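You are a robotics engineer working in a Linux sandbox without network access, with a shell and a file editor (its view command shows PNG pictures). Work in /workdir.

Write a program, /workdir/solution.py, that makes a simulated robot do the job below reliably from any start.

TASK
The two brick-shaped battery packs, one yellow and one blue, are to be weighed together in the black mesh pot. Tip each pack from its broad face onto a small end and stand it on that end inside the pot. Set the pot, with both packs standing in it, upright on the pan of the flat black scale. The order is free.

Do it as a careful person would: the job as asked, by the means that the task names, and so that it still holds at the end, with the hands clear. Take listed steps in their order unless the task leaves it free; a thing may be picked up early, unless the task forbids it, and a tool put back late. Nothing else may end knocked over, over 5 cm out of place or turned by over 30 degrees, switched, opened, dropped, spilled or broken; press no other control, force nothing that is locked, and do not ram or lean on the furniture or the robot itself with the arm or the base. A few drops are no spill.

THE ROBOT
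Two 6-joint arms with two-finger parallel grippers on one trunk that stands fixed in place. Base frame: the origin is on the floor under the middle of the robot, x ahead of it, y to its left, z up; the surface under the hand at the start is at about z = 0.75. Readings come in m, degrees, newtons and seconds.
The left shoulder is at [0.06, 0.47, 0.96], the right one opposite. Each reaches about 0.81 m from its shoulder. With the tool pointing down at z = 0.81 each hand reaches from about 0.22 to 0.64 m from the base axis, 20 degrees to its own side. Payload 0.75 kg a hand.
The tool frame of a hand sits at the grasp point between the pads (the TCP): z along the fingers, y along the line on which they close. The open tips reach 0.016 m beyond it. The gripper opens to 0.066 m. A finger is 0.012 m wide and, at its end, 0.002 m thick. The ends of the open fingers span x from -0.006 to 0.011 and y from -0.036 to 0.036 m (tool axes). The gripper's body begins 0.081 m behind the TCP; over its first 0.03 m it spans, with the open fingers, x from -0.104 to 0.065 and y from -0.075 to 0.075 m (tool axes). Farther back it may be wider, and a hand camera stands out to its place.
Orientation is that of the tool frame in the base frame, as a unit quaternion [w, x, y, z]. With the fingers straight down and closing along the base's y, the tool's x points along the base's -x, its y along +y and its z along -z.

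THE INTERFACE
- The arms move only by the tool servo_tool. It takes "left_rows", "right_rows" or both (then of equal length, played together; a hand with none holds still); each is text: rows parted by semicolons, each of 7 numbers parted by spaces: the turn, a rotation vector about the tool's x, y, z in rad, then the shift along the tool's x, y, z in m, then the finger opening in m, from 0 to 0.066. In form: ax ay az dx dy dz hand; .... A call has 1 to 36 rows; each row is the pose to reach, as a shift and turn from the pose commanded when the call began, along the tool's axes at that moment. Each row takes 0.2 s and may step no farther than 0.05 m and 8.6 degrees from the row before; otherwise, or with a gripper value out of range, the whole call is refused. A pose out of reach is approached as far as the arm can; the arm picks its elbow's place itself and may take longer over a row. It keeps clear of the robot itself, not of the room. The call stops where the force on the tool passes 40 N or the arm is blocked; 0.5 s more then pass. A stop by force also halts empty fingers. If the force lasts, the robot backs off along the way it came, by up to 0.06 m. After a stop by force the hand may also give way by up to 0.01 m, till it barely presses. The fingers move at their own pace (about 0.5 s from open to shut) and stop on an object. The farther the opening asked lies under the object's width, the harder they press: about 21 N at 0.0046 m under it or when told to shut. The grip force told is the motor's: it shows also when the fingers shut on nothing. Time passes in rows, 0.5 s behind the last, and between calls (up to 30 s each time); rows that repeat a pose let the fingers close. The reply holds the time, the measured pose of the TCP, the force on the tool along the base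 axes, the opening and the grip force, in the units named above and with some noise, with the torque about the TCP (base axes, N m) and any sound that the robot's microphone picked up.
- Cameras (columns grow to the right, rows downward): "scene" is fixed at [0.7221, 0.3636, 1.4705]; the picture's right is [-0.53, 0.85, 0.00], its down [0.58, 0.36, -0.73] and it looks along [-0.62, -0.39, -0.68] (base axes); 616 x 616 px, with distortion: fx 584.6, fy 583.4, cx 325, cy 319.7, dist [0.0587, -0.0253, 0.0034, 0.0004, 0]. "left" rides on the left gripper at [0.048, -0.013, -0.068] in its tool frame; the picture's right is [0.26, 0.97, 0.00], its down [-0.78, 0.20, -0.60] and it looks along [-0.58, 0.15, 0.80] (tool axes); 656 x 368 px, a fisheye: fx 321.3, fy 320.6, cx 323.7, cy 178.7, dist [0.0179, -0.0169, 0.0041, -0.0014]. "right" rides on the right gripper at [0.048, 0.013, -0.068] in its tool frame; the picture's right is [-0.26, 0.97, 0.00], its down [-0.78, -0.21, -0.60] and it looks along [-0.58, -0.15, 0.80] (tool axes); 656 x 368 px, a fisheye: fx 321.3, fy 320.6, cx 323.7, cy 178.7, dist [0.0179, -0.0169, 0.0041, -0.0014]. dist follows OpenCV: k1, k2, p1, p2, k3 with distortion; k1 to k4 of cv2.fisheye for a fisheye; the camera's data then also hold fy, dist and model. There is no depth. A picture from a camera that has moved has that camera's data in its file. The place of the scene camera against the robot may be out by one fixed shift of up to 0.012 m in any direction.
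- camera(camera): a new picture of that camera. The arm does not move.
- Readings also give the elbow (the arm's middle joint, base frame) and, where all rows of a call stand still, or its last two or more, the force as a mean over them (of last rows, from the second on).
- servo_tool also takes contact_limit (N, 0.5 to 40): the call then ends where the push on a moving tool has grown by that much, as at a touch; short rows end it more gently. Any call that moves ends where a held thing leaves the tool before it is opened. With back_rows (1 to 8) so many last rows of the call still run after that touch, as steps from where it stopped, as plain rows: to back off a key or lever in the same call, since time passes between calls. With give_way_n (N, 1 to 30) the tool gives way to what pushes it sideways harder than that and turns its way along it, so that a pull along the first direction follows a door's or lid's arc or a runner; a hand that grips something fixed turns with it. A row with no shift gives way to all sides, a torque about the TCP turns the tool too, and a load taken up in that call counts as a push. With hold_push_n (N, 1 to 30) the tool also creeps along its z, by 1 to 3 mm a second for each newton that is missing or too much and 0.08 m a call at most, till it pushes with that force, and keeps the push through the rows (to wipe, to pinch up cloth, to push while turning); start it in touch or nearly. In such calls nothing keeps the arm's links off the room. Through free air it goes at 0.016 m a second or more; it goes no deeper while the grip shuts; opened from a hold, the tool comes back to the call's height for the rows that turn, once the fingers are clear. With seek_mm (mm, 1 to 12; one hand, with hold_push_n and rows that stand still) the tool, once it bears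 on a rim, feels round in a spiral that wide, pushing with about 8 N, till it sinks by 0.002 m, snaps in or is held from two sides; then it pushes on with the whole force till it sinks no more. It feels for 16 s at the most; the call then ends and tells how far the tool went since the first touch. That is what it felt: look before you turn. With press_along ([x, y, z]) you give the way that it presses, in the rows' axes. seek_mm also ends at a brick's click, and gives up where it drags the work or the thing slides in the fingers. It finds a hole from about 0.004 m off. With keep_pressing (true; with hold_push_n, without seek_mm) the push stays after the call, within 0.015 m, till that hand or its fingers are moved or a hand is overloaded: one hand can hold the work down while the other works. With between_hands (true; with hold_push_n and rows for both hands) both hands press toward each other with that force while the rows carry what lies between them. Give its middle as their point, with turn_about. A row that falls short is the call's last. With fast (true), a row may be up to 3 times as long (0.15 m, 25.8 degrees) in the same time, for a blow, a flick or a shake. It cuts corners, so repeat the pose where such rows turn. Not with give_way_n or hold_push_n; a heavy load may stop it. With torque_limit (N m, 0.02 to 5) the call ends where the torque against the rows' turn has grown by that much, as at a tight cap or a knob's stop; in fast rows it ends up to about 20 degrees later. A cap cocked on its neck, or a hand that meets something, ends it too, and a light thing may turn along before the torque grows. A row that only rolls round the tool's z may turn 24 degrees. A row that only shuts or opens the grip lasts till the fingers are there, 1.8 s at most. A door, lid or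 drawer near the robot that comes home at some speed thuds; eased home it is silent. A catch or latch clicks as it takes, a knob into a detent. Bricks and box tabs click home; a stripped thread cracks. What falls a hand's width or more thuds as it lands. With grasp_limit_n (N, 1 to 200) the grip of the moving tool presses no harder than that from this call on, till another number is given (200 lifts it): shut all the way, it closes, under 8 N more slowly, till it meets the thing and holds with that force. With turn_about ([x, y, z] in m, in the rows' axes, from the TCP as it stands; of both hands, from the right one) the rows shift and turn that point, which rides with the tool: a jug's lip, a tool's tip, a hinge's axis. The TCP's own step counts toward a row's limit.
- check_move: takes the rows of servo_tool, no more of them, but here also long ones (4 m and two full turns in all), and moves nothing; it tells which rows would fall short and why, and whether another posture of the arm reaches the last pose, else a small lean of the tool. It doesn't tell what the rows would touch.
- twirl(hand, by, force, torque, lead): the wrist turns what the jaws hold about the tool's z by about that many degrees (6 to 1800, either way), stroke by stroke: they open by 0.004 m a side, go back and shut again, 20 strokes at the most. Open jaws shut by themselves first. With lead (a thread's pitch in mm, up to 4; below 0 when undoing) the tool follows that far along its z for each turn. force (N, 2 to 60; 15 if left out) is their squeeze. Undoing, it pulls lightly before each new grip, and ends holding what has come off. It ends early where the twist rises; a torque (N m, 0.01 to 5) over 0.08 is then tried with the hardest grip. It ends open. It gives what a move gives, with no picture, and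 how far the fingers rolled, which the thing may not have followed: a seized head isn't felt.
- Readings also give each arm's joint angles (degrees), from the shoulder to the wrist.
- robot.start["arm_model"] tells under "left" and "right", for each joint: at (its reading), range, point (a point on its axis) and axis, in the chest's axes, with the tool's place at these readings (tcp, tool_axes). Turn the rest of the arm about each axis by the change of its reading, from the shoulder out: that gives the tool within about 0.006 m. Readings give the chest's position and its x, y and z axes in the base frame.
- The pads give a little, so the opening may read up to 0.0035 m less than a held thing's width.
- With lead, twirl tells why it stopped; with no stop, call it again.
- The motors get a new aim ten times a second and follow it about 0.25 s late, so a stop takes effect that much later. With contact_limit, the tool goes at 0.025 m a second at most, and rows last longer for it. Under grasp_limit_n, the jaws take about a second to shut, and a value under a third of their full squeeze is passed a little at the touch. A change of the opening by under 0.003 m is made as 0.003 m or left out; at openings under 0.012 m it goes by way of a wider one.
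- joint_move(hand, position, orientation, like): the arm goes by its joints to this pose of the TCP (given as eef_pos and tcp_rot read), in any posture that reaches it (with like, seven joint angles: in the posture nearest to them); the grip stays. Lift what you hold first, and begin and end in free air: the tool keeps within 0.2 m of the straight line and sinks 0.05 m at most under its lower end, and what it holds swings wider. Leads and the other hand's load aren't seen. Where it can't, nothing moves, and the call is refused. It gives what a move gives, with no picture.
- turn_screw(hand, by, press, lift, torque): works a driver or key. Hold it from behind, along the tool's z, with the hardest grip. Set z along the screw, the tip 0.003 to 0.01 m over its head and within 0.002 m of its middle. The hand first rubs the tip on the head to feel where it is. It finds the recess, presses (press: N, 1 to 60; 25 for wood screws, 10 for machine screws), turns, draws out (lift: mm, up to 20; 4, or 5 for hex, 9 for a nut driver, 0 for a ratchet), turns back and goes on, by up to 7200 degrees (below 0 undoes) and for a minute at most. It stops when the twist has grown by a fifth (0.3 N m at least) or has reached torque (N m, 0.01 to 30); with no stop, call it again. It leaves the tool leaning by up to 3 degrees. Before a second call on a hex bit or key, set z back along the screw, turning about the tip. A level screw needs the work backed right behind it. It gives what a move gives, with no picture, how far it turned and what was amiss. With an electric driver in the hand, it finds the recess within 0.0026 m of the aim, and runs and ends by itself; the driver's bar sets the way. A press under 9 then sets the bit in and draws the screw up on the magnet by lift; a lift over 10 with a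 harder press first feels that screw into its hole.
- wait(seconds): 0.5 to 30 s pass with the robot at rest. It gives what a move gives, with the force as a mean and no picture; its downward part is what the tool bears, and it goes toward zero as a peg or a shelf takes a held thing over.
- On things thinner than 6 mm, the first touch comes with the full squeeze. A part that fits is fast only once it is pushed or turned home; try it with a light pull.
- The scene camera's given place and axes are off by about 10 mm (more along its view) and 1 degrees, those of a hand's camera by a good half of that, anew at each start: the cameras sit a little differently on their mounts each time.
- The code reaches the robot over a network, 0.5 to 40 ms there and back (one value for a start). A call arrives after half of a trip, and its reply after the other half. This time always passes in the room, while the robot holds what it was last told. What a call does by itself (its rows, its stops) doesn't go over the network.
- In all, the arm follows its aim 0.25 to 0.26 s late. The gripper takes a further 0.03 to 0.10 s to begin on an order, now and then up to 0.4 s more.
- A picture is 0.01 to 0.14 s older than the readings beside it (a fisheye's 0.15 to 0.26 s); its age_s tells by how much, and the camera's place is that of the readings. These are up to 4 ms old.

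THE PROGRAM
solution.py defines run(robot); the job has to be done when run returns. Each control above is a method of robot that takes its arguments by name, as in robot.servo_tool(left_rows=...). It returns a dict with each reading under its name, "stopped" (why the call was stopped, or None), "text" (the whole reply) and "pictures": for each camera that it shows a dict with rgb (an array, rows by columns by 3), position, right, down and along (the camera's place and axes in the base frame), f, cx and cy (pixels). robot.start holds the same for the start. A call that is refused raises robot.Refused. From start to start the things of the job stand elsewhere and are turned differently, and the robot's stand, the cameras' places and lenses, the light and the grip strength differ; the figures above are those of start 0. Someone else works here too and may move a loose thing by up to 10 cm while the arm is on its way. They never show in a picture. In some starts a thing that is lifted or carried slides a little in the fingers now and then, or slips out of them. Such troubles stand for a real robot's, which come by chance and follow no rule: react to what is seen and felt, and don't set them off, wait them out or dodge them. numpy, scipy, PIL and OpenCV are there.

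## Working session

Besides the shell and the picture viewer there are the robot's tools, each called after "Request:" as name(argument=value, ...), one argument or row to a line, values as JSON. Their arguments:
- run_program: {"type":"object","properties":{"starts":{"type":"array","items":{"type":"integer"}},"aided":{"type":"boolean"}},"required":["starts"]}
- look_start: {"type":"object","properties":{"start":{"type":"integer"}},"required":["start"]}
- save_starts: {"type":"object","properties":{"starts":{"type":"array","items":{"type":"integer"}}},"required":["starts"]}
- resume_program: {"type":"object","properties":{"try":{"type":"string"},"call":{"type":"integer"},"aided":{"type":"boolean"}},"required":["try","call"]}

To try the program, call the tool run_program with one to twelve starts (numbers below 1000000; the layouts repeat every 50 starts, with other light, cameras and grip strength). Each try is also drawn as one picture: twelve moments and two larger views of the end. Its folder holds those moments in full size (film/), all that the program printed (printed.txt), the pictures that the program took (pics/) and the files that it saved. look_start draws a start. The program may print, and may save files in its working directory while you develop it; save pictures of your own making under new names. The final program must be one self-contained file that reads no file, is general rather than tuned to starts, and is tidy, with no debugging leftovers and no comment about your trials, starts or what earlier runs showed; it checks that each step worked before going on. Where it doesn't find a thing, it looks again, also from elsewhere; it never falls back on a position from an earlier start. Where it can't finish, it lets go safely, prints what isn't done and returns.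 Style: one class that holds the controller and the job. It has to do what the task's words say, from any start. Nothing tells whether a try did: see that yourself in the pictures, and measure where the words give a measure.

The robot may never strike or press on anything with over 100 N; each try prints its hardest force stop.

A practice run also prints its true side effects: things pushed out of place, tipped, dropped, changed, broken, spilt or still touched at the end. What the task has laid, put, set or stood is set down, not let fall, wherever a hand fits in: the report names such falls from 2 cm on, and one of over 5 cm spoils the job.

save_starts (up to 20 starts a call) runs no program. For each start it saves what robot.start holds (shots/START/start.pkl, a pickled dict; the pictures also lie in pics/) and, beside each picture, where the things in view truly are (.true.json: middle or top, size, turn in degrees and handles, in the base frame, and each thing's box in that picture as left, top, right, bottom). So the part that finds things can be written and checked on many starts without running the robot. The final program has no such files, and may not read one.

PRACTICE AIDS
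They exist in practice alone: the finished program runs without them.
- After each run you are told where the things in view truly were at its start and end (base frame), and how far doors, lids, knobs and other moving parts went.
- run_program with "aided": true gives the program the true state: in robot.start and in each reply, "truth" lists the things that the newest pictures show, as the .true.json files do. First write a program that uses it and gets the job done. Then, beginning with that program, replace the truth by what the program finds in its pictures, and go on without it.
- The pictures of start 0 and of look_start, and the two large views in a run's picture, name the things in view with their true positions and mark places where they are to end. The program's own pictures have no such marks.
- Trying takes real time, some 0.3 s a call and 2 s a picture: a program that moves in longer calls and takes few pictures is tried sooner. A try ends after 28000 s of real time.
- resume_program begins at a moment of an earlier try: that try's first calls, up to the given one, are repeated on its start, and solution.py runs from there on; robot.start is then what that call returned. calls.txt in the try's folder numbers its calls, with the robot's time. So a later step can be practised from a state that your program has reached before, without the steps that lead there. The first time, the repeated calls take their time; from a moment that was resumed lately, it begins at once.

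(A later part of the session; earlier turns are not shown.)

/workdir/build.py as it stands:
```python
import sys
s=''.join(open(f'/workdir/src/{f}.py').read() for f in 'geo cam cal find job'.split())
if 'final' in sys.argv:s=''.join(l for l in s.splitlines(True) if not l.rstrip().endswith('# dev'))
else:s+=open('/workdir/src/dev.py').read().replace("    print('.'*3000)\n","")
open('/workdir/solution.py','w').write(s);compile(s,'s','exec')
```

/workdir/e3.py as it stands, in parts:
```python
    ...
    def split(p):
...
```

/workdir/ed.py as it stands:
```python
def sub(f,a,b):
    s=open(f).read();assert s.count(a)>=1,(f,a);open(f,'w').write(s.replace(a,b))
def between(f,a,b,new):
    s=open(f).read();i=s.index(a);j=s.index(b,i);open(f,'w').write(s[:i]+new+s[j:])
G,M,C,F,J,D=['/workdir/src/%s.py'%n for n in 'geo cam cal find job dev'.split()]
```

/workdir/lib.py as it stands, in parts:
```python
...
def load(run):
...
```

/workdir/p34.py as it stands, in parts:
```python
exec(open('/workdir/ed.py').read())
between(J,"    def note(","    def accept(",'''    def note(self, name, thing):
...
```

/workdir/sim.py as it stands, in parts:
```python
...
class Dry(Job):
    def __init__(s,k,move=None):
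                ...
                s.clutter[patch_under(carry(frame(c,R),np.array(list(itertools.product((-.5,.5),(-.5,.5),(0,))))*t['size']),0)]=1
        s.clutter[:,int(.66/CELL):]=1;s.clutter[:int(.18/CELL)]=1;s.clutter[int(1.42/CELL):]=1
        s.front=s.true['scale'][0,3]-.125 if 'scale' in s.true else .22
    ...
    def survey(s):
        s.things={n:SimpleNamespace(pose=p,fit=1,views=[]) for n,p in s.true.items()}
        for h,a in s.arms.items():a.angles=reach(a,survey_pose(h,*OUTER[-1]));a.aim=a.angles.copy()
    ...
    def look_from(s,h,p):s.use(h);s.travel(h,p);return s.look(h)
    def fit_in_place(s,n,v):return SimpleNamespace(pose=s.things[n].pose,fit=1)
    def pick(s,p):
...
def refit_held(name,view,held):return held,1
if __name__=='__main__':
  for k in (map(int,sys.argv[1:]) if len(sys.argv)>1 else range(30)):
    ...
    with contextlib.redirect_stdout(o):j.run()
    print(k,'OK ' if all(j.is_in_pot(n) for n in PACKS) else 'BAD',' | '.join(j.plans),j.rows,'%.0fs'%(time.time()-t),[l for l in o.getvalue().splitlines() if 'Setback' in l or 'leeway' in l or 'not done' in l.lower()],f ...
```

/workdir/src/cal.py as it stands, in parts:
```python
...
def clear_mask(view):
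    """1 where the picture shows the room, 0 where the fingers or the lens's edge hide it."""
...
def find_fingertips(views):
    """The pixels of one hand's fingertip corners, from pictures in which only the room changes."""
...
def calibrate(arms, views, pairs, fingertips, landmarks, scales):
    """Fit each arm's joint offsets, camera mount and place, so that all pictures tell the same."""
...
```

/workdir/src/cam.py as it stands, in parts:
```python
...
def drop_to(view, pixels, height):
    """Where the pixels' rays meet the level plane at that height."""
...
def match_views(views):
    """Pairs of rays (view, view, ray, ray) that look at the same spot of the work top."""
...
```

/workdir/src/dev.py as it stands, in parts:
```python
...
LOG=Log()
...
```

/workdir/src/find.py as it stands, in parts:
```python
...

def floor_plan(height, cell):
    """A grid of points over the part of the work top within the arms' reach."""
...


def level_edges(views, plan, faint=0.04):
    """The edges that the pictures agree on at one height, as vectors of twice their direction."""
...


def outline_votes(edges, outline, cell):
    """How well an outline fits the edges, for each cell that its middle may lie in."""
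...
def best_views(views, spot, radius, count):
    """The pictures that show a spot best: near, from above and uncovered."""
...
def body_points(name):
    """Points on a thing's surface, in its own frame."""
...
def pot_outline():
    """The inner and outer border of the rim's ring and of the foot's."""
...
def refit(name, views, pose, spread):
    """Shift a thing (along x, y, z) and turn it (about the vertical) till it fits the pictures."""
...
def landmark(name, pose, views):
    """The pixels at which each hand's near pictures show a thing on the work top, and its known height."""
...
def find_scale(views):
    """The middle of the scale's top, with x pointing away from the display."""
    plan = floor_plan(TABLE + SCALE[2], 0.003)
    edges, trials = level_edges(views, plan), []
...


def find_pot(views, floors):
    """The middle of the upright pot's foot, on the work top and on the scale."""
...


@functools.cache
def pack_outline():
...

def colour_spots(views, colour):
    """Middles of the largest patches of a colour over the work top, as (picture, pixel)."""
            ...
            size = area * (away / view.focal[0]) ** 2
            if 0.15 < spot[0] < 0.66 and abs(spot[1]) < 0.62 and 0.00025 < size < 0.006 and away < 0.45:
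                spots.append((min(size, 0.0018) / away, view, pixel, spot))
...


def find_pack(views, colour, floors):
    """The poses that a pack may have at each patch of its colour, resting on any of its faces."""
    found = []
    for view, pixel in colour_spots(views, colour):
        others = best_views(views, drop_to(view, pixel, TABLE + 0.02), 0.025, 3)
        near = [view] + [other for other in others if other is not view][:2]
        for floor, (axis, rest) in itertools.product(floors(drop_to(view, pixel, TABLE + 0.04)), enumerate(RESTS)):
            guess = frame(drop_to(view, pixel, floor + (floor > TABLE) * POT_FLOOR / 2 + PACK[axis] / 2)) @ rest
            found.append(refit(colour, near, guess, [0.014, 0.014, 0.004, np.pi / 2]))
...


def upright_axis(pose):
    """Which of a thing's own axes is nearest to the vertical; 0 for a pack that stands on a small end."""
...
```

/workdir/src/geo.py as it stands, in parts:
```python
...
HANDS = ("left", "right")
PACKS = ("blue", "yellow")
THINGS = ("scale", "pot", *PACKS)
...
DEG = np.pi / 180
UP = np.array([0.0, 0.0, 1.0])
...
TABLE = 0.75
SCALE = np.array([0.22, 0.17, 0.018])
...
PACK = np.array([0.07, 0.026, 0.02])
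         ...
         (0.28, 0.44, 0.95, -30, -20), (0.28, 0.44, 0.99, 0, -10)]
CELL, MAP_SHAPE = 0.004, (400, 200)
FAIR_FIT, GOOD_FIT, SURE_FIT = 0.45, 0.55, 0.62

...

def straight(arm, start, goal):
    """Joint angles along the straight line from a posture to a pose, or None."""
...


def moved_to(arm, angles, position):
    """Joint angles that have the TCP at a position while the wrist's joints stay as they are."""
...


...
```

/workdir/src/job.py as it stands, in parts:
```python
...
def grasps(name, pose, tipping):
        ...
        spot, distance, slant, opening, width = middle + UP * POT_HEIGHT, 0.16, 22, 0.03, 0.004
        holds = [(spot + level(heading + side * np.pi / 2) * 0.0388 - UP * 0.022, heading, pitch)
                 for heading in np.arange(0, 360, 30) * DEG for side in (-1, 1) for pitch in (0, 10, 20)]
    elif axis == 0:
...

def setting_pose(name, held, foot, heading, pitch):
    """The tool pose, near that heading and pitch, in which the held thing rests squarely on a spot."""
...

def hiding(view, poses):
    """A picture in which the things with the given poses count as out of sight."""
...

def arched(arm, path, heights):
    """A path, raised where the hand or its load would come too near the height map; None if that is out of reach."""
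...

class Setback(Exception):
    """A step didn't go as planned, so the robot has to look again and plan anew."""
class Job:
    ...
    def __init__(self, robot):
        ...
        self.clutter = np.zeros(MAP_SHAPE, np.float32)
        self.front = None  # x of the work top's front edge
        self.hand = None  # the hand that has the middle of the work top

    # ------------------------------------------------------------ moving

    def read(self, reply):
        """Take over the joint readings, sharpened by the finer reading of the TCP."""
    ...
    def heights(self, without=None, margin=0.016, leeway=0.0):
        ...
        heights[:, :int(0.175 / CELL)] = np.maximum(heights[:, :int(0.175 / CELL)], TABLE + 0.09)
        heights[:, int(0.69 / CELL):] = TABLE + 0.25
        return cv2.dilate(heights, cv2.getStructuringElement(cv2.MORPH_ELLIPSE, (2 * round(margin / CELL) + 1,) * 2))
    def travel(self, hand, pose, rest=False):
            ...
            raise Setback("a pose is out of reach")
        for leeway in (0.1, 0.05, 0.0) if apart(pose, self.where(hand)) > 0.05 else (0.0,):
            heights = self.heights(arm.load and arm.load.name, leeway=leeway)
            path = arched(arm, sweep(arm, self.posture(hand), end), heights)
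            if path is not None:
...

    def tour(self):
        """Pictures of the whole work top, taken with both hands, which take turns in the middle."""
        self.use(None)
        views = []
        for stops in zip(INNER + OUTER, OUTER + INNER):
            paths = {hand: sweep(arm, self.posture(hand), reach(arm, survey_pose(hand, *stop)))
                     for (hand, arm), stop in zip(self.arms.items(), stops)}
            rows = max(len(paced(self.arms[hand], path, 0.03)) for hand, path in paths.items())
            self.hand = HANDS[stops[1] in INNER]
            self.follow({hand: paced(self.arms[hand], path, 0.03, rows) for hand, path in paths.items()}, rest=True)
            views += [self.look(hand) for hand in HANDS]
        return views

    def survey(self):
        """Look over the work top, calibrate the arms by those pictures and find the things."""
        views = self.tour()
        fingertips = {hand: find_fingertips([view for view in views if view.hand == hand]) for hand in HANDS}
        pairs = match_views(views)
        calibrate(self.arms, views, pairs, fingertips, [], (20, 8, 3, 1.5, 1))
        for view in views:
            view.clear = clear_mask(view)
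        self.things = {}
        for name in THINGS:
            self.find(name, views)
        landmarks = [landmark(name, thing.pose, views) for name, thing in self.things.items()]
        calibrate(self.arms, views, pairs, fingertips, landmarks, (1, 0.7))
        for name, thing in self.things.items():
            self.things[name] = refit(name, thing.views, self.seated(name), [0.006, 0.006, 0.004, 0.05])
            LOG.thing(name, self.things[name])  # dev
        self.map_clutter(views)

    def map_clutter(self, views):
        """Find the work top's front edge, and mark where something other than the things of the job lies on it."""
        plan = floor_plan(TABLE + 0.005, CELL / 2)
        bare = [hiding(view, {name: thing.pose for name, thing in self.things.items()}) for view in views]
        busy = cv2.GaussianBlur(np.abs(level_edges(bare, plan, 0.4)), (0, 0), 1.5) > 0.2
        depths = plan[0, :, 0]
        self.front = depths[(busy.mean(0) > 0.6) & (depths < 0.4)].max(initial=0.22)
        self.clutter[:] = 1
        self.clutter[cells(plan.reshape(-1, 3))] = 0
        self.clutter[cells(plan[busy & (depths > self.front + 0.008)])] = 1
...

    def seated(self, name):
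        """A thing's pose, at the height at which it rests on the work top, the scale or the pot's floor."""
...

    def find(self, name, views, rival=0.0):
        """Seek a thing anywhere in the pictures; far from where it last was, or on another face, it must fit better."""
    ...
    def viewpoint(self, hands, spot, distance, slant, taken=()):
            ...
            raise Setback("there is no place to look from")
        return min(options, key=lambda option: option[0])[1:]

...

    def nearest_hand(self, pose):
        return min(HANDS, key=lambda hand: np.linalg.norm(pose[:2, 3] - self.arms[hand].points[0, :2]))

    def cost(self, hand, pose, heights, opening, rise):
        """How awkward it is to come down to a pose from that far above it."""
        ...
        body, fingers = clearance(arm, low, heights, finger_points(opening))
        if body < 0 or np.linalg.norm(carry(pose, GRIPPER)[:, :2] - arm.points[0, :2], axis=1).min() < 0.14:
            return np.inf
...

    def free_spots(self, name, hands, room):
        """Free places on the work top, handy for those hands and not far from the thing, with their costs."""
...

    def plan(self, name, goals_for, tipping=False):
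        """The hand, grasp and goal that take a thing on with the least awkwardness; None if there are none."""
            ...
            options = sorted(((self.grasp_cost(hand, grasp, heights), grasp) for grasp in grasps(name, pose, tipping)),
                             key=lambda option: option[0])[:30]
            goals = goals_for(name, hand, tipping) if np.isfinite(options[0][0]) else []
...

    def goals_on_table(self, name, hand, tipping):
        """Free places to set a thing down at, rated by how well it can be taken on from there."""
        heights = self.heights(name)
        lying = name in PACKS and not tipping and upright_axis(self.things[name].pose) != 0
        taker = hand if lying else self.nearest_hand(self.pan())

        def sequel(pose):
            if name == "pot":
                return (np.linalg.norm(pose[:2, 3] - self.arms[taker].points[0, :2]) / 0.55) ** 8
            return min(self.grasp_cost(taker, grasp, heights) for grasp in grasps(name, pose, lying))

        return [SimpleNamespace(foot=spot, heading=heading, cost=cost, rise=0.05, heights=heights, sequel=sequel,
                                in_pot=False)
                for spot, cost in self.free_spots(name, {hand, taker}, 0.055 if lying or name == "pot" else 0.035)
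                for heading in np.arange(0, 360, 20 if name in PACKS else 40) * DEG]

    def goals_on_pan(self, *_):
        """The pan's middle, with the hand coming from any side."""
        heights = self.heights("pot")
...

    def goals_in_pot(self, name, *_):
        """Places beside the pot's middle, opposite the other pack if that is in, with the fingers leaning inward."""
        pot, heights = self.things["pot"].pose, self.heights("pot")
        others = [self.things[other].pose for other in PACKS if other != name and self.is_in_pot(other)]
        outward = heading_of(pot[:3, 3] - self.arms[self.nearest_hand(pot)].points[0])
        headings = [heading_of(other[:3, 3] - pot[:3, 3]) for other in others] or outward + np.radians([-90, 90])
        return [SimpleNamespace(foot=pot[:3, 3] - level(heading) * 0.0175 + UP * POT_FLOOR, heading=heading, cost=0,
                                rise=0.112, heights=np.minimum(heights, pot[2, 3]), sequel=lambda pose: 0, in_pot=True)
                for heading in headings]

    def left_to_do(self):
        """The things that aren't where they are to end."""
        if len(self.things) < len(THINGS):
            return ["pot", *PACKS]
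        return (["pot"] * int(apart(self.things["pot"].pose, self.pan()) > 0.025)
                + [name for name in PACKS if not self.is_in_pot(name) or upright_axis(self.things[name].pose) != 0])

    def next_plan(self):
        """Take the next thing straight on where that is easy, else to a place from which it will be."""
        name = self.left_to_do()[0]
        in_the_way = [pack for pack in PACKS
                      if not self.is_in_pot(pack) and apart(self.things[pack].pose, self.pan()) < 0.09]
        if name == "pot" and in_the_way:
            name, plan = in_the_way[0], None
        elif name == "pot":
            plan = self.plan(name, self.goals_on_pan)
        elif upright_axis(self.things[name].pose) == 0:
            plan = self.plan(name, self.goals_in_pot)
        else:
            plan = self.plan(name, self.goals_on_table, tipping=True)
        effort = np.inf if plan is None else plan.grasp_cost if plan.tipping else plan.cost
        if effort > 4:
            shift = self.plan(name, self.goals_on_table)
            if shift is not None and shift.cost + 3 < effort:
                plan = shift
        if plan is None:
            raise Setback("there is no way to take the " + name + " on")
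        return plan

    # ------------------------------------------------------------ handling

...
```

View /workdir/m.png

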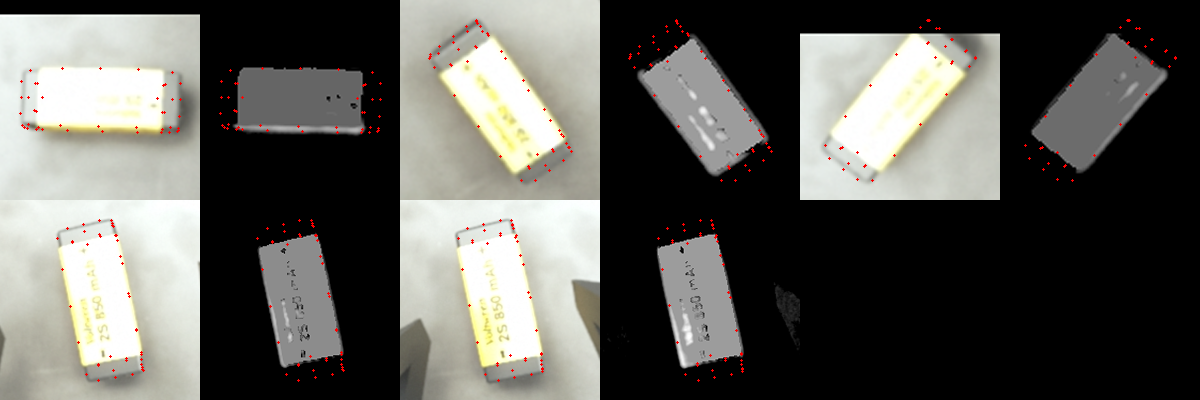

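```bash
cd /workdir && python - <<'E'
exec(open('/workdir/ed.py').read())
# ---- find.py
between(F,'def floor_plan','def level_edges','''def floor_plan(height, cell, end):
    """A grid of points over the work top, as far to the sides as the arms reach and ahead up to the given x."""
    x, y = np.meshgrid(np.arange(0.13, end, cell), np.arange(-0.62, 0.62, cell))
    return np.stack([x, y, np.full_like(x, height)], -1).astype(np.float32)


def ground_end(scale):
    """The x up to which the work top is searched and mapped, given the scale's pose."""
    return min(scale[0, 3] + 0.33, 0.78)


def floors(scale, spot):
    """The heights that a thing over a spot may rest at: the work top's, the scale's or, near its edge, both."""
    outside = (np.abs(carry(inverse(scale), spot)) - SCALE / 2)[:2].max()
    return [TABLE] * int(outside > -0.03) + [TABLE + SCALE[2]] * int(outside < 0.03)


''')
sub(F,'plan = floor_plan(TABLE + SCALE[2], 0.003)','plan = floor_plan(TABLE + SCALE[2], 0.003, 0.7)')
between(F,'def find_pot','@functools.cache','''def find_pot(views, scale):
    """The middle of the upright pot's foot, on the work top and on the scale."""
    found = []
    for floor in (TABLE, TABLE + SCALE[2]):
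        plan = floor_plan(floor, 0.002, ground_end(scale))
        votes = [outline_votes(level_edges(views, plan + np.float32(UP * part[0, 0, 2])), part, 0.002)
                 for part in np.split(pot_outline(), 2)]
        votes = np.prod([np.maximum(cv2.dilate(part, np.ones((3, 3))), 0) for part in votes], axis=0)
        guess = frame(plan.reshape(-1, 3)[cv2.blur(votes, (3, 3)).argmax()])
        near = best_views(views, guess[:3, 3] + UP * POT_HEIGHT, POT_RADIUS, 4)
        if near and floor in floors(scale, guess[:3, 3]):
            found.append(refit("pot", near, guess, [0.005, 0.005, 0.005]))
    return found


''')
sub(F,'def colour_spots(views, colour):','def colour_spots(views, colour, end):')
sub(F,'if 0.15 < spot[0] < 0.66 and','if 0.15 < spot[0] < end - 0.02 and')
sub(F,'def find_pack(views, colour, floors):','def find_pack(views, colour, scale):')
sub(F,'in colour_spots(views, colour):','in colour_spots(views, colour, ground_end(scale)):')
sub(F,'''        for floor, (axis, rest) in itertools.product(floors(drop_to(view, pixel, TABLE + 0.04)), enumerate(RESTS)):
''','''        levels = floors(scale, drop_to(view, pixel, TABLE + 0.04))
        for floor, (axis, rest) in itertools.product(levels, enumerate(RESTS)):
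''')
# ---- geo.py
sub(G,'''CELL, MAP_SHAPE''','''# What is added to those poses in a first tour and in later ones, so that these look from elsewhere.
DETOURS = [(0, 0, 0, 0, 0), (0.03, 0, 0.03, 20, 0), (0, 0, 0.05, -20, 5)]
CELL, MAP_SHAPE''')
sub(G,'FAIR_FIT, GOOD_FIT, SURE_FIT = 0.45, 0.55, 0.62','FAINT_FIT, FAIR_FIT, GOOD_FIT, SURE_FIT = 0.35, 0.45, 0.55, 0.62')
# ---- job.py
sub(J,'''        holds = [(spot + level(heading + side * np.pi / 2) * 0.0388 - UP * 0.022, heading, pitch)
                 for heading in np.arange(0, 360, 30) * DEG for side in (-1, 1) for pitch in (0, 10, 20)]''',
'''        holds = [(spot + turn(UP * heading) @ (0.011 * np.tan(pitch * DEG), side * 0.0388, -0.022), heading, pitch)
                 for heading in np.arange(0, 360, 30) * DEG for side in (-1, 1) for pitch in (0, 10, 20, 30, 40)]''')
between(J,'def setting_pose','def hiding','''def squared(pose, held):
    """A tool pose, turned about the TCP till the held thing no longer leans."""
    thing = pose @ held
    axis = upright_axis(thing)
    lean = np.cross(thing[:3, axis] * np.sign(thing[2, axis]), UP)
    return frame(pose[:3, 3], turn(lean / np.sinc(np.arcsin(np.linalg.norm(lean)) / np.pi)) @ pose[:3, :3])


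def setting_pose(name, held, foot, heading, pitch):
    """The tool pose, near that heading and pitch, in which the held thing rests squarely on a spot."""
    pose = squared(tool_pose((0, 0, 0), heading, pitch), held)
    thing = pose @ held
    return frame(foot + UP * (PACK[upright_axis(thing)] / 2 if name in PACKS else 0) - thing[:3, 3]) @ pose


''')
between(J,'def arched','class Setback','''def arched(arm, path, heights, upright):
    """A path, raised where the hand or its load would come too near the height map; None if that is out of reach.

    If so told, it keeps the load upright all the way.
    """
    points, room = finger_points(max(arm.opening, arm.width)), (0.005, 0.018)
    if arm.load:
        points, room = np.r_[points, carry(arm.load.held, body_points(arm.load.name))], (0.005, 0.024)
    for _ in range(3):
        lifts = [max(0, *np.subtract(room, clearance(arm, angles, heights, points))) for angles in path]
        lifts = uniform_filter1d(maximum_filter1d(np.float64(lifts), 5), 3)
        path = [moved_to(arm, angles, forward(arm, angles)[0][:3, 3] + UP * lift) for angles, lift in zip(path, lifts)]
        if upright:
            path = [reach(arm, squared(forward(arm, angles)[0], arm.load.held)) for angles in path]
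            if not unbroken(path):
                return None
    return None if any(reach(arm, forward(arm, angles)[0]) is None for angles in path[2:-2]) else path


''')
between(G,'def straight','def moved_to','''def unbroken(path):
    """Whether every posture of a path is there, with no jump from one to the next."""
    return all(angles is not None for angles in path) and np.abs(np.diff(path, axis=0)).max() < 40 * DEG


def straight(arm, start, goal):
    """Joint angles along the straight line from a posture to a pose, or None."""
    pose = forward(arm, start)[0]
    error = pose_error(goal, pose)
    shares = np.linspace(0, 1, 2 + int(np.linalg.norm(error[:3]) / 0.01))[1:]
    path = [start] + [reach(arm, frame(pose[:3, 3] + error[:3] * share, turn(error[3:] * share) @ pose[:3, :3]))
                      for share in shares]
    return np.array(path) if unbroken(path) else None


''')
sub(J,'''        self.front = None  # x of the work top's front edge
''','''        self.front = None  # x of the work top's front edge
        self.detours = itertools.cycle(DETOURS)
        self.surveyed = False
        self.pot_last = False  # whether the pot has to be filled before it goes onto the pan
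        self.shifts = dict.fromkeys(THINGS, 0)  # how often each thing was merely moved to a handier place
''')
sub(J,'''heights[:, int(0.69 / CELL):] = TABLE + 0.25''','''heights[:, int((ground_end(self.things["scale"].pose) + 0.01) / CELL):] = TABLE + 0.25''')
sub(J,'''        for leeway in (0.1, 0.05, 0.0) if''','''        filled = arm.load and arm.load.name == "pot" and any(map(self.is_in_pot, PACKS))
        for leeway in (0.1, 0.05, 0.0) if''')
sub(J,'path = arched(arm, sweep(arm, self.posture(hand), end), heights)','path = arched(arm, sweep(arm, self.posture(hand), end), heights, filled)')
between(J,'    def tour(self)','    def seated(self','''    def tour(self):
        """Pictures of the whole work top, taken with both hands, which take turns in the middle."""
        self.use(None)
        views, detour = [], next(self.detours)
        for stops in zip(INNER + OUTER, OUTER + INNER):
            paths = {}
            for (hand, arm), stop in zip(self.arms.items(), stops):
                end = min((reach(arm, survey_pose(hand, *place)) for place in (np.add(stop, detour), stop)),
                          key=lambda angles: angles is None)
                paths[hand] = sweep(arm, self.posture(hand), end)
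            rows = max(len(paced(self.arms[hand], path, 0.03)) for hand, path in paths.items())
            self.follow({hand: paced(self.arms[hand], path, 0.03, rows) for hand, path in paths.items()}, rest=True)
            views += [self.look(hand) for hand in HANDS]
        self.hand = "right"
        return views

    def survey(self):
        """Look over the work top, calibrate the arms by those pictures and find the things."""
        views = self.tour()
        fingertips = {hand: find_fingertips([view for view in views if view.hand == hand]) for hand in HANDS}
        pairs = match_views(views)
        calibrate(self.arms, views, pairs, fingertips, [], (20, 8, 3, 1.5, 1))
        for view in views:
            view.clear = clear_mask(view)
        self.things, self.unsure = {}, set()
        for name in THINGS:
            if not self.find(name, views, least=FAINT_FIT):
                raise Setback("the " + name + " is not to be seen")
        landmarks = [landmark(name, thing.pose, views) for name, thing in self.things.items()]
        calibrate(self.arms, views, pairs, fingertips, landmarks, (1, 0.7))
        for name, thing in self.things.items():
            self.things[name] = refit(name, thing.views, self.seated(name), [0.006, 0.006, 0.004, 0.05])
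            LOG.thing(name, self.things[name])  # dev
        self.map_clutter(views)
        for name in THINGS:
            if self.things[name].fit < GOOD_FIT:
                self.verify(name)
        self.surveyed = True

    def verify(self, name):
        """Take closer pictures, from several sides, of the place where the survey showed a thing only faintly."""
        views = []
        for distance, slant in ((0.2, 35), (0.2, 45), (0.26, 20)):
            views.append(self.look_from(*self.viewpoint(HANDS, self.middle(name), distance, slant, views)))
            if self.find(name, views):
                return
        raise Setback("the " + name + " is not to be seen")

    def map_clutter(self, views):
        """Find the work top's front edge, and mark where something other than the things of the job lies on it."""
        scale = self.things["scale"].pose
        plan = floor_plan(TABLE + 0.005, CELL / 2, ground_end(scale))
        bare = [hiding(view, {name: thing.pose for name, thing in self.things.items()}) for view in views]
        busy = cv2.GaussianBlur(np.abs(level_edges(bare, plan, 0.4)), (0, 0), 1.5) > 0.2
        depths, foremost = plan[0, :, 0], carry(scale, body_points("scale"))[:, 0].min()
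        self.front = max(depths[(busy.mean(0) > 0.6) & (depths < foremost)], default=foremost)
        self.clutter[:] = 1
        self.clutter[cells(plan.reshape(-1, 3))] = 0
        self.clutter[cells(plan[busy & (depths > self.front + 0.008)])] = 1
        print('front', self.front, foremost)  # dev
        for name in self.things.keys() - {"scale"}:
            self.clutter[patch_under(carry(self.things[name].pose, body_points(name)), 0.024)] = 0

''')
E
grep -n "self.hand = HANDS\[" src_bak_ctx4/job.py; sed -n 1,31p src/cal.py; sed -n 72,138p src/cal.py
```

```text
260:            self.hand = HANDS[stops[1] in INNER]


# ---------------------------------------------------------------- fitting outlines to edges

def sample(image, pixels):
    flat = pixels.reshape(len(pixels), -1, 2).astype(np.float32)
    values = cv2.remap(image, flat, None, cv2.INTER_LINEAR, borderValue=0)
    return np.float32(values).reshape(pixels.shape[:-1] + image.shape[2:])


def strokes(corners, count=1):
    """A chain of straight lines, each cut into short strokes of three points."""
    corners = np.asarray(corners, float)
    along = np.linspace(0.1, 0.9, 3 * count).reshape(count, 3, 1)
    return np.concatenate([a + (b - a) * along for a, b in zip(corners, corners[1:])])


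def ring(radius, height, count=24):
    angles = np.linspace(0, 2 * np.pi, 3 * count, endpoint=False).reshape(count, 3)
    return np.stack([radius * np.cos(angles), radius * np.sin(angles), np.full_like(angles, height)], -1)


def level_poses(places):
    """Poses from rows of x, y, z and the turn about the vertical."""
    poses = np.tile(np.eye(4), (len(places), 1, 1))
    poses[:, :3, 3] = places[:, :3]
    if places.shape[1] > 3:
        poses[:, :3, :3] = Rotation.from_rotvec(places[:, 3:4] * UP).as_matrix()
    return poses


    return found, score(found[None], blur)[0]


# ---------------------------------------------------------------- calibration

def finger_sections(opening):
    """The corners of both fingers, level by level from the tips, in the tool frame."""
    levels = [np.interp(np.linspace(0, 0.092, 24), FINGER[:, 0], column) for column in FINGER.T]
    return np.array([[[(x, side * (opening / 2 + y), TIP - back) for x in (low, high) for y in (inner, outer)]
                      for back, low, high, inner, outer in zip(*levels)] for side in (-1, 1)])


def clear_mask(view):
    """1 where the picture shows the room, 0 where the fingers or the lens's edge hide it."""
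    mask = np.zeros(view.rgb.shape[:2], np.uint8)
    cv2.circle(mask, np.int32(view.centre).tolist(), 335, 1, -1)
    for finger in project(view, carry(view.tool, finger_sections(view.opening))):
        for sections in zip(finger, finger[1:]):
            cv2.fillConvexPoly(mask, cv2.convexHull(np.int32(np.concatenate(sections))), 0)
    return cv2.erode(mask, np.ones((9, 9), np.uint8), borderValue=0)


def find_fingertips(views):
    """The pixels of one hand's fingertip corners, from pictures in which only the room changes."""
    view = copy(views[0])
    shade = np.sort([other.layers["shade"] for other in views], axis=0)[int(0.7 * len(views))]
    view.layers, view.slopes = {"shade": shade}, {}
    fingers = finger_sections(view.opening)
    outline = np.concatenate([strokes([finger[4, 0], finger[0, 0], finger[0, 2], finger[4, 3]][::side], 3)
                              for finger, side in zip(fingers, (1, -1))])

    def score(shifts, blur):
        return np.abs(edge_steps(view, "shade", view.tool @ level_poses(shifts), outline, blur)[0].mean(1))

    shift, _ = climb(score, np.zeros(3), [0.02] * 3, 400)
    return project(view, carry(view.tool, fingers[:, 0] + shift))


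def calibrate(arms, views, pairs, fingertips, landmarks, scales):
    """Fit each arm's joint offsets, camera mount and place, so that all pictures tell the same."""
    spread = np.r_[np.radians([1, 1, 1, 3, 1.5, 4]), [0.008] * 3, [0.5 * DEG] * 3, [0.002] * 3]
    first = {hand: next(view for view in views if view.hand == hand) for hand in HANDS}

    def apply(scaled):
        for hand, values in zip(HANDS, scaled.reshape(2, -1)):
            arm = arms[hand]
            arm.scaled, values = values.copy(), values * spread
            arm.offsets, arm.shift = values[:6], values[12:]
            arm.mount = arm.seat @ frame(values[6:9], turn(values[9:12]))
        for view in views:
            place_view(view, arms[view.hand])

    def misses(scaled, weight):
        apply(scaled)
        tips = [project(first[hand], carry(first[hand].tool, finger_sections(first[hand].opening)[:, 0])) - pixels
                for hand, pixels in fingertips.items()]
        spots = [np.array([drop_to(view, pixel, height) for view, pixel in sightings])
                 for sightings, height in landmarks if sightings]
        scatter = [(spot - spot.mean(0)).ravel() / 0.0004 for spot in spots]
        return np.concatenate([ray_gaps(views, pairs) * weight, np.ravel(tips), *scatter, scaled])

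    scaled = np.concatenate([arms[hand].scaled for hand in HANDS])
    for scale in scales:
        apply(scaled)
        weight = 0.5 / scale / (1 + (0.5 * ray_gaps(views, pairs) / scale) ** 2)
        scaled = least_squares(misses, scaled, args=(weight,), max_nfev=3).x
    apply(scaled)
```

```bash
cd /workdir && python - <<'E'
exec(open('/workdir/ed.py').read())
sub(J,'''            self.follow({hand: paced(self.arms[hand], path, 0.03, rows) for hand, path in paths.items()}, rest=True)
            views += [self.look(hand) for hand in HANDS]
        self.hand = "right"
''','''            self.hand = HANDS[stops[1] in INNER]
            self.follow({hand: paced(self.arms[hand], path, 0.03, rows) for hand, path in paths.items()}, rest=True)
            views += [self.look(hand) for hand in HANDS]
''')
sub(J,'''        self.front = None  # x of the work top's front edge
''','''        self.front, self.end = None, 0.68  # x of the work top's front edge, and of the surveyed ground's end
''')
sub(J,'int((ground_end(self.things["scale"].pose) + 0.01) / CELL)','int((self.end + 0.01) / CELL)')
sub(J,'''        plan = floor_plan(TABLE + 0.005, CELL / 2, ground_end(scale))
''','''        self.end = ground_end(scale)
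        plan = floor_plan(TABLE + 0.005, CELL / 2, self.end)
''')
between(J,'    def find(self','    def fit_in_place','''    def find(self, name, views, rival=0.0, least=GOOD_FIT):
        """Seek a thing anywhere in the pictures; far from where it last was, or on another face, it must fit better."""
        if name == "scale":
            found = find_scale(views)
        elif name == "pot":
            found = find_pot(views, self.things["scale"].pose)
        else:
            found = find_pack(views, name, self.things["scale"].pose)
        for thing in found:
            last = self.things[name].pose if name in self.things else frame(thing.pose[:3, 3])
            thing.fit -= 0.1 * (apart(thing.pose, last) > 0.2)
            thing.merit = thing.fit - 0.08 * (upright_axis(thing.pose) != upright_axis(last))
            if name == "pot":
                thing.pose[:3, :3] = last[:3, :3]
        best = max(found, key=lambda thing: thing.merit, default=None)
        best and LOG.thing(name, best, 'find %s' % np.sort([thing.fit for thing in found])[::-1][:3])  # dev
        return best is not None and best.merit > rival + 0.03 and self.accept(name, best, least)

''')
between(J,'    def nearest_hand','    def cost(self','''    def span(self, hand, points):
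        """The level distance from a hand's shoulder."""
        return np.linalg.norm(points[..., :2] - self.arms[hand].points[0, :2], axis=-1)

    def filler(self):
        """The hand that fills the pot: the one that is nearer to the pan."""
        return min(HANDS, key=lambda hand: self.span(hand, self.pan()[:3, 3]))

''')
sub(J,'np.linalg.norm(carry(pose, GRIPPER)[:, :2] - arm.points[0, :2], axis=1).min() < 0.14','self.span(hand, carry(pose, GRIPPER)).min() < 0.14')
between(J,'    def free_spots','    def plan(self','''    def free_spots(self, name, giver, taker, room):
        """Free places, handy for both those hands and not far from the thing, with their costs.

        They lie on the work top or, for a pack while the pot isn't due there, on the pan.
        """
        heights, pan = self.heights(name, 0), self.pan()
        heights[:, :int(self.front / CELL)] = np.inf
        spots = floor_plan(TABLE, 0.01, self.end).reshape(-1, 3).astype(float)
        on_pan = (np.abs(carry(inverse(pan), spots)[:, :2]) < 0.06).all(1) & (self.pot_last and name in PACKS)
        spots[on_pan, 2] = pan[2, 3]
        space = np.where(on_pan, *(cv2.distanceTransform(np.uint8(heights < floor + 0.005), cv2.DIST_L2, 5)[cells(spots)]
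                                   for floor in (pan[2, 3], TABLE))) * CELL
        costs = np.where(space > room, (np.maximum(room + 0.025 - space, 0) / 0.02) ** 2, np.inf)
        costs += 3 * np.linalg.norm(spots[:, :2] - self.things[name].pose[:2, 3], axis=1) + 0.5 * on_pan
        ranks = costs.copy()
        for hand, easy in {giver: 0.58, taker: 0.48}.items():
            span = self.span(hand, spots)
            ranks += (np.maximum(span - easy, 0) / 0.07) ** 2 + (np.maximum(0.34 - span, 0) / 0.04) ** 2
        chosen = []
        while len(chosen) < 10 and ranks.min() < 20:
            chosen.append((spots[ranks.argmin()], costs[ranks.argmin()]))
            ranks[np.linalg.norm(spots - chosen[-1][0], axis=1) < 0.028] = np.inf
        return chosen

''')
sub(J,'''                             key=lambda option: option[0])[:30]''','''                             key=lambda option: option[0])''')
between(J,'    def goals_on_table','    def goals_on_pan','''    def goals_on_table(self, name, hand, tipping):
        """Free places to set a thing down at, rated by how well it can be taken on from there."""
        heights = self.heights(name)
        lying = name in PACKS and not tipping and upright_axis(self.things[name].pose) != 0
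        taker = hand if lying else self.filler()

        def sequel(pose):
            if name in PACKS:
                return min(self.grasp_cost(taker, grasp, heights) for grasp in grasps(name, pose, lying))
            gap = min((apart(pose, self.things[pack].pose) for pack in PACKS if not self.is_in_pot(pack)), default=1)
            return (self.span(taker, pose[:3, 3]) / 0.55) ** 8 + 30 * max(0.15 - gap, 0) * self.pot_last

        return [SimpleNamespace(foot=spot, heading=heading, cost=cost, rise=0.05, heights=heights, sequel=sequel,
                                in_pot=False)
                for spot, cost in self.free_spots(name, hand, taker, 0.055 if lying or name == "pot" else 0.035)
                for heading in np.arange(0, 360, 20 if name in PACKS else 40) * DEG]

''')
between(J,'    def goals_in_pot','    # ------------------------------------------------------------ handling','''    def goals_in_pot(self, name, *_):
        """Places beside the pot's middle, opposite the other pack if that is in, with the fingers leaning inward."""
        pot, heights = self.things["pot"].pose, self.heights("pot")
        others = [self.things[other].pose for other in PACKS if other != name and self.is_in_pot(other)]
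        outward = heading_of(pot[:3, 3] - self.arms[self.filler()].points[0])
        headings = [heading_of(other[:3, 3] - pot[:3, 3]) for other in others] or outward + np.radians([-90, 90])
        return [SimpleNamespace(foot=pot[:3, 3] - level(heading + skew) * 0.0175 + UP * POT_FLOOR, heading=heading + skew,
                                cost=8 * abs(skew), rise=0.112, heights=np.minimum(heights, pot[2, 3]),
                                sequel=lambda pose: 0, in_pot=True)
                for heading in headings for skew in (0, -12 * DEG, 12 * DEG)]

    def fillable(self, name):
        """Whether that pack could be let down into the pot where this stands."""
        return any(self.cost(self.filler(), grip_pose(goal.foot + UP * 0.06, goal.heading, -15 * DEG), goal.heights,
                             PACK[2], goal.rise + 0.005) < np.inf for goal in self.goals_in_pot(name))

    def left_to_do(self):
        """The things that aren't where they are to end."""
        if not self.surveyed:
            return ["pot", *PACKS]
        return (["pot"] * int(apart(self.things["pot"].pose, self.pan()) > 0.025)
                + [name for name in PACKS if not self.is_in_pot(name) or upright_axis(self.things[name].pose) != 0])

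    def next_task(self):
        """The thing to take on next, and a plan that brings it a step on if it needn't first be shifted.

        The pot goes onto the pan first, unless the fingers can't reach down into it there.
        """
        rest = self.left_to_do()
        packs = [name for name in PACKS if name in rest]
        if packs and not self.pot_last:
            self.pot_last = (self.span(self.filler(), self.pan()[:3, 3]) > 0.545 if "pot" in rest
                             else not self.fillable(packs[0]))
        if packs and self.pot_last and not self.fillable(packs[0]):
            return "pot", None
        name = packs[0] if packs and self.pot_last else rest[0]
        if name == "pot":
            in_the_way = [pack for pack in packs if not self.is_in_pot(pack)
                          and apart(self.things[pack].pose, self.pan()) < 0.09]
            return (in_the_way[0], None) if in_the_way else (name, self.plan(name, self.goals_on_pan))
        if upright_axis(self.things[name].pose) == 0:
            return name, self.plan(name, self.goals_in_pot)
        return name, self.plan(name, self.goals_on_table, tipping=True)

    def next_plan(self):
        """Take the next thing straight on where that is easy, else to a place from which it will be."""
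        name, plan = self.next_task()
        effort = np.inf if plan is None else plan.grasp_cost if plan.tipping else plan.cost
        if effort > 4 and self.shifts[name] < 6:
            shift = self.plan(name, self.goals_on_table)
            if shift is not None and shift.cost + 3 < effort:
                self.shifts[name] += 1
                return shift
        if plan is None:
            raise Setback("there is no way to take the " + name + " on")
        return plan

''')
sub(J,'''        if len(self.things) < len(THINGS):
            self.survey()
        for name in THINGS:
            if name not in self.things:
                raise Setback("the " + name + " is not to be seen")
''','''        if not self.surveyed:
            self.survey()
''')
sub('sim.py','''        s.things={n:''','''        s.surveyed=True;s.end=ground_end(s.true['scale']);s.things={n:''')
sub('sim.py',"s.clutter[:,int(.66/CELL):]=1;","")
E
grep -n "nearest_hand\|self.floors" src/*.py; python build.py; timeout 550 python sim.py 30 14 11 3 0 1 2 7 | cut -c1-300
```

```text
30 OK  pot:l 6.2(430,70) | pot:r 4.3(449,-340) | blue:lT 2.8(460,-50) | blue:rI 1.0 | yellow:r 1.3(560,-389) | yellow:rT 1.0(540,-389) | yellow:rI 0.6 | pot:r 1.4(518,-70) 957 11s []
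14 OK  pot:l 2.7(418,-70) | blue:lT 4.3(319,59) | blue:rI 2.6 | yellow:rT 1.9(389,-239) | yellow:rI 0.7 675 3s []
11 OK  pot:l 1.6(368,-70) | blue:lT 3.4(280,70) | blue:rI 1.3 | yellow:rT 1.1(469,-280) | yellow:rI 0.4 618 2s []
3 OK  pot:r 3.9(418,-120) | blue:lT 2.1(330,19) | blue:rI 0.3 | yellow:rT 1.2(479,-289) | yellow:rI 0.4 621 2s []
0 OK  pot:r 0.8(368,-120) | blue:lT 2.1(280,19) | blue:rI 0.3 | yellow:rT 1.8(389,-270) | yellow:rI 0.3 643 2s []
1 OK  pot:r 1.5(368,-120) | blue:lT 1.7(310,19) | blue:rI 0.2 | yellow:rT 1.2(419,-330) | yellow:rI 0.4 635 3s []
2 OK  pot:l 3.4(368,-120) | blue:lT 2.1(280,19) | blue:rI 0.3 | yellow:rT 1.4(430,-439) | yellow:rI 0.4 657 3s []
7 OK  pot:r 1.0(418,-170) | blue:lT 1.3(360,-29) | blue:rI 0.2 | yellow:rT 2.0(430,-439) | yellow:rI 0.4 618 2s []
```

```bash
cd /workdir && cat > sim3.py <<'E'
exec(open('sim.py').read().split("if __name__")[0])
from multiprocessing import Pool
def one(a):
    k,X=a;cv2.setNumThreads(1)
    def move(s):
        dx=X-s.true['scale'][0,3];s.front+=dx
        s.clutter=np.roll(s.clutter,int(round(dx/CELL)),1);s.clutter[:,:int(s.front/CELL)]=0
        for n,p in s.true.items():
            p[0,3]+=dx
            if n!='scale' and np.hypot(*p[:2,3])>.64:p[0,3]=max(np.sqrt(.64**2-p[1,3]**2),s.front+.02)
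            if n!='scale':s.clutter[patch_under(carry(p,body_points(n)),.024)]=0
    t=time.time();j=Dry(k,move);o=io.StringIO();y=j.true['scale'][1,3]
    with contextlib.redirect_stdout(o):j.run()
    return ' '.join(map(str,(k,X,round(y,2),'OK ' if 'Done' in o.getvalue() else 'BAD',' | '.join(j.plans)[:230],j.rows,'%.0fs'%(time.time()-t),[l for l in o.getvalue().splitlines() if 'Setback' in l or 'not done' in l.lower()][:3])))
X=float(sys.argv[1]);ks=list(map(int,sys.argv[2:])) or range(40)
with Pool(2) as p:
    for r in p.imap(one,[(k,X) for k in ks]):print(r,flush=True)
E
timeout 570 python sim3.py 0.5
```

```text
0 0.5 -0.12 OK  pot:l 4.1(430,29) | pot:r 3.9(500,-439) | blue:lT 2.8(460,-70) | blue:rI 0.5 | yellow:rT 1.3(449,-349) | yellow:rI 0.3 | pot:r 0.4(518,-120) 822 11s []
1 0.5 -0.12 OK  pot:l 5.7(439,29) | pot:r 3.7(449,-490) | blue:lT 2.3(460,-70) | blue:rI 0.6 | yellow:rT 1.4(500,-310) | yellow:rI 0.6 | pot:r 0.5(518,-120) 909 7s []
2 0.5 -0.12 OK  pot:l 4.3(439,29) | pot:r 3.4(540,-280) | blue:lT 2.8(460,-70) | blue:rI 0.3 | yellow:rT 4.8(500,-400) | yellow:rI 0.3 | pot:r 0.3(518,-120) 895 10s []
3 0.5 -0.12 OK  pot:l 4.2(439,29) | pot:r 3.3(449,-379) | blue:lT 2.9(460,-70) | blue:rI 0.5 | yellow:r 0.8(550,-490) | yellow:rT 1.2(550,-449) | yellow:rI 0.7 | pot:r 0.4(518,-120) 891 8s []
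4 0.5 -0.12 OK  pot:l 4.4(430,29) | pot:r 3.8(449,-289) | blue:lT 2.9(460,-70) | blue:rI 0.5 | yellow:rT 1.0(509,-389) | yellow:rI 0.5 | pot:r 0.4(518,-120) 875 10s []
5 0.5 -0.17 OK  pot:l 3.6(439,9) | pot:l 3.4(439,-19) | pot:r 3.4(449,-529) | blue:lT 2.2(419,-39) | blue:rI 0.5 | yellow:rT 0.8(479,-409) | yellow:rI 0.4 | pot:r 0.3(518,-170) 916 10s []
6 0.5 -0.12 OK  pot:l 5.1(439,29) | pot:r 3.3(449,-419) | blue:lT 2.5(460,-70) | blue:rI 0.6 | yellow:rT 1.6(519,-330) | yellow:rI 0.4 | pot:r 0.4(518,-120) 838 8s []
7 0.5 -0.17 OK  pot:r 4.8(550,-340) | blue:lT 3.6(419,-39) | blue:rI 0.3 | yellow:rT 2.1(460,-419) | yellow:rI 0.4 | pot:r 0.1(518,-170) 730 3s []
8 0.5 -0.12 OK  pot:l 4.2(439,29) | pot:r 3.3(540,-280) | blue:lT 2.8(460,-70) | blue:rI 0.3 | yellow:rT 0.9(460,-409) | yellow:rI 0.4 | pot:r 0.3(518,-120) 882 10s []
9 0.5 -0.12 OK  pot:l 4.3(430,29) | pot:r 3.2(449,-430) | blue:lT 3.0(460,-70) | blue:rI 0.6 | yellow:rT 1.4(500,-340) | yellow:rI 0.5 | pot:r 0.5(518,-120) 863 9s []
10 0.5 -0.12 BAD pot:l 4.5(439,29) | pot:l 3.9(439,29) | pot:l 3.9(439,29) | pot:l 3.9(439,29) | pot:l 3.9(439,29) | pot:l 3.9(439,29) 572 22s ['Setback: there is no way to take the pot on', 'Setback: there is no way to take the pot on', 'Setback: there is no way to take the pot on']
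11 0.5 -0.07 OK  pot:l 6.2(430,70) | pot:r 4.5(449,-360) | blue:lT 4.5(460,-50) | blue:rI 1.0 | yellow:r 0.4(540,-259) | yellow:rT 1.5(509,-280) | yellow:rI 0.6 | pot:r 1.5(518,-70) 991 12s []
12 0.5 -0.12 OK  pot:l 4.2(439,29) | pot:r 3.7(449,-509) | blue:lT 2.5(460,-70) | blue:rI 0.6 | yellow:rT 1.2(509,-349) | yellow:rI 0.6 | pot:r 0.5(518,-120) 914 11s []
13 0.5 -0.12 OK  pot:l 4.5(439,29) | pot:r 3.2(449,-289) | blue:lT 2.9(460,-70) | blue:rI 0.5 | yellow:rT 0.8(479,-430) | yellow:rI 0.4 | pot:r 0.4(518,-120) 846 11s []
14 0.5 -0.07 OK  pot:l 6.4(430,70) | pot:r 4.6(519,-340) | blue:lT 2.7(460,-50) | blue:rI 0.9 | yellow:rT 1.3(430,-289) | yellow:rI 0.3 | pot:r 1.3(518,-70) 879 11s []
15 0.5 -0.12 BAD pot:l 4.3(439,29) | pot:l 3.9(439,29) | pot:l 3.9(439,29) | pot:l 3.9(439,29) | pot:l 3.9(439,29) | pot:l 3.9(439,29) 579 17s ['Setback: there is no way to take the pot on', 'Setback: there is no way to take the pot on', 'Setback: there is no way to take the pot on']
16 0.5 -0.12 OK  pot:l 4.3(430,29) | pot:r 3.5(540,-419) | blue:lT 3.5(460,-100) | blue:rI 0.7 | yellow:rT 1.4(449,-340) | yellow:rI 0.3 | pot:r 0.3(518,-120) 908 9s []
17 0.5 -0.12 OK  pot:l 4.8(439,29) | pot:r 3.8(449,-469) | blue:lT 2.3(460,-70) | blue:rI 0.6 | yellow:rT 2.5(509,-379) | yellow:rI 0.5 | pot:r 0.5(518,-120) 867 8s []
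18 0.5 -0.12 OK  pot:l 4.1(439,29) | pot:r 3.8(449,-460) | blue:lT 2.9(460,-70) | blue:rI 0.6 | yellow:rT 3.0(529,-379) | yellow:rI 0.6 | pot:r 0.5(518,-120) 832 8s []
19 0.5 -0.07 OK  pot:l 5.8(430,70) | pot:r 4.4(509,-230) | blue:lT 2.7(460,-50) | blue:rI 0.8 | yellow:rT 0.8(479,-360) | yellow:rI 0.4 | pot:r 1.3(518,-70) 840 11s []
20 0.5 -0.17 OK  pot:l 5.2(439,-19) | pot:r 2.4(540,-449) | blue:lT 4.1(419,-39) | blue:rI 0.4 | yellow:rT 1.7(430,-400) | yellow:rI 0.4 | pot:r 0.2(518,-170) 853 5s []
21 0.5 -0.07 OK  pot:l 5.6(430,70) | pot:r 4.6(449,-430) | blue:lT 2.8(460,-50) | blue:rI 1.0 | yellow:rT 1.5(490,-319) | yellow:rI 0.5 | pot:r 1.5(518,-70) 817 10s []
22 0.5 -0.17 OK  pot:l 3.5(439,9) | pot:r 3.1(540,-389) | blue:lT 2.5(419,-39) | blue:rI 0.3 | yellow:rT 1.8(449,-430) | yellow:rI 0.4 | pot:r 0.2(518,-170) 870 6s []
23 0.5 -0.12 OK  pot:l 4.2(430,29) | pot:r 2.8(449,-289) | blue:lT 3.1(460,-100) | blue:rI 0.7 | yellow:rT 2.8(490,-419) | yellow:rI 0.5 | pot:r 0.4(518,-120) 843 9s []
24 0.5 -0.12 OK  pot:l 5.1(439,29) | pot:r 3.8(469,-460) | blue:lT 2.6(460,-100) | blue:rI 0.8 | yellow:rT 1.4(529,-340) | yellow:rI 0.4 | pot:r 0.5(518,-120) 896 7s []
25 0.5 -0.12 OK  pot:l 4.3(439,29) | pot:r 3.5(449,-449) | blue:lT 2.9(460,-70) | blue:rI 0.6 | yellow:rT 1.4(469,-340) | yellow:rI 0.5 | pot:r 0.5(518,-120) 854 8s []
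26 0.5 -0.12 OK  pot:r 3.8(449,-289) | blue:lT 2.8(460,-100) | blue:rI 0.7 | yellow:rT 0.9(500,-400) | yellow:rI 0.4 | pot:r 0.4(518,-120) 706 6s []
27 0.5 -0.17 BAD pot:l 3.7(439,9) | pot:l 3.4(439,-19) | pot:r 2.8(449,-529) 322 6s ['Setback: there is no way to take the blue on', 'Setback: there is no way to take the blue on', 'Setback: there is no way to take the blue on']
28 0.5 -0.12 OK  pot:l 4.3(439,29) | pot:r 3.4(469,-400) | blue:lT 3.3(460,-100) | blue:rI 0.8 | yellow:r 0.2(560,-280) | yellow:rT 1.8(519,-300) | yellow:rI 0.3 | pot:r 0.4(518,-120) 984 10s []
29 0.5 -0.07 OK  pot:l 6.1(430,70) | pot:r 4.5(449,-370) | blue:lT 3.2(460,-50) | blue:rI 1.0 | yellow:r 0.2(490,-239) | yellow:rT 1.9(519,-289) | yellow:rI 0.8 | pot:r 1.5(518,-70) 937 12s []
30 0.5 -0.07 OK  pot:l 6.2(430,70) | pot:r 4.3(449,-340) | blue:lT 2.8(460,-50) | blue:rI 1.0 | yellow:r 1.3(560,-389) | yellow:rT 1.0(540,-389) | yellow:rI 0.6 | pot:r 1.4(518,-70) 957 10s []
31 0.5 -0.12 OK  pot:l 4.1(430,29) | pot:r 3.1(449,-289) | blue:lT 3.0(460,-70) | blue:rI 0.5 | yellow:rT 0.8(479,-430) | yellow:rI 0.4 | pot:r 0.4(518,-120) 881 9s []
32 0.5 -0.12 OK  pot:l 4.1(439,29) | pot:r 3.1(449,-349) | blue:lT 2.8(460,-70) | blue:rI 0.5 | yellow:r 0.6(560,-379) | yellow:rT 1.3(540,-389) | yellow:rI 0.6 | pot:r 0.4(518,-120) 975 8s []
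33 0.5 -0.17 BAD pot:l 3.5(439,9) | pot:l 3.4(439,-19) | pot:l 3.4(439,-19) | pot:l 3.4(439,-19) | pot:l 3.4(439,-19) | pot:l 3.4(439,-19) 481 13s ['Setback: there is no way to take the pot on', 'Setback: there is no way to take the pot on', 'Setback: there is no way to take the pot on']
34 0.5 -0.07 OK  pot:l 5.9(430,70) | pot:r 4.7(449,-439) | blue:lT 3.2(460,-50) | blue:rI 1.0 | yellow:rT 1.3(469,-289) | yellow:rI 0.5 | pot:r 1.5(518,-70) 859 12s []
35 0.5 -0.07 OK  pot:l 5.8(430,70) | pot:r 4.6(449,-239) | blue:lT 2.8(460,-50) | blue:rI 0.9 | yellow:rT 1.4(509,-360) | yellow:rI 0.4 | pot:r 1.4(518,-70) 790 10s []
36 0.5 -0.17 OK  pot:l 4.6(439,-19) | pot:r 3.0(560,-419) | blue:lT 1.9(419,-39) | blue:rI 0.4 | yellow:r 1.3(449,-349) | yellow:rT 1.5(449,-389) | yellow:rI 0.4 | pot:r 0.2(518,-170) 922 6s []
37 0.5 -0.07 OK  pot:l 6.1(430,70) | pot:r 4.5(449,-409) | blue:lT 2.8(460,-50) | blue:rI 1.0 | yellow:rT 2.0(509,-289) | yellow:rI 0.6 | pot:r 1.5(518,-70) 818 11s []
38 0.5 -0.17 OK  pot:l 3.5(439,-19) | pot:r 2.6(569,-330) | blue:lT 2.4(419,-39) | blue:rI 0.4 | yellow:rT 4.4(490,-409) | yellow:rI 0.4 | pot:r 0.1(518,-170) 868 5s []
39 0.5 -0.12 OK  pot:l 4.3(439,29) | pot:r 3.5(449,-460) | blue:lT 2.8(460,-70) | blue:rI 0.6 | yellow:rT 1.5(490,-349) | yellow:rI 0.5 | pot:r 0.5(518,-120) 836 7s []
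```

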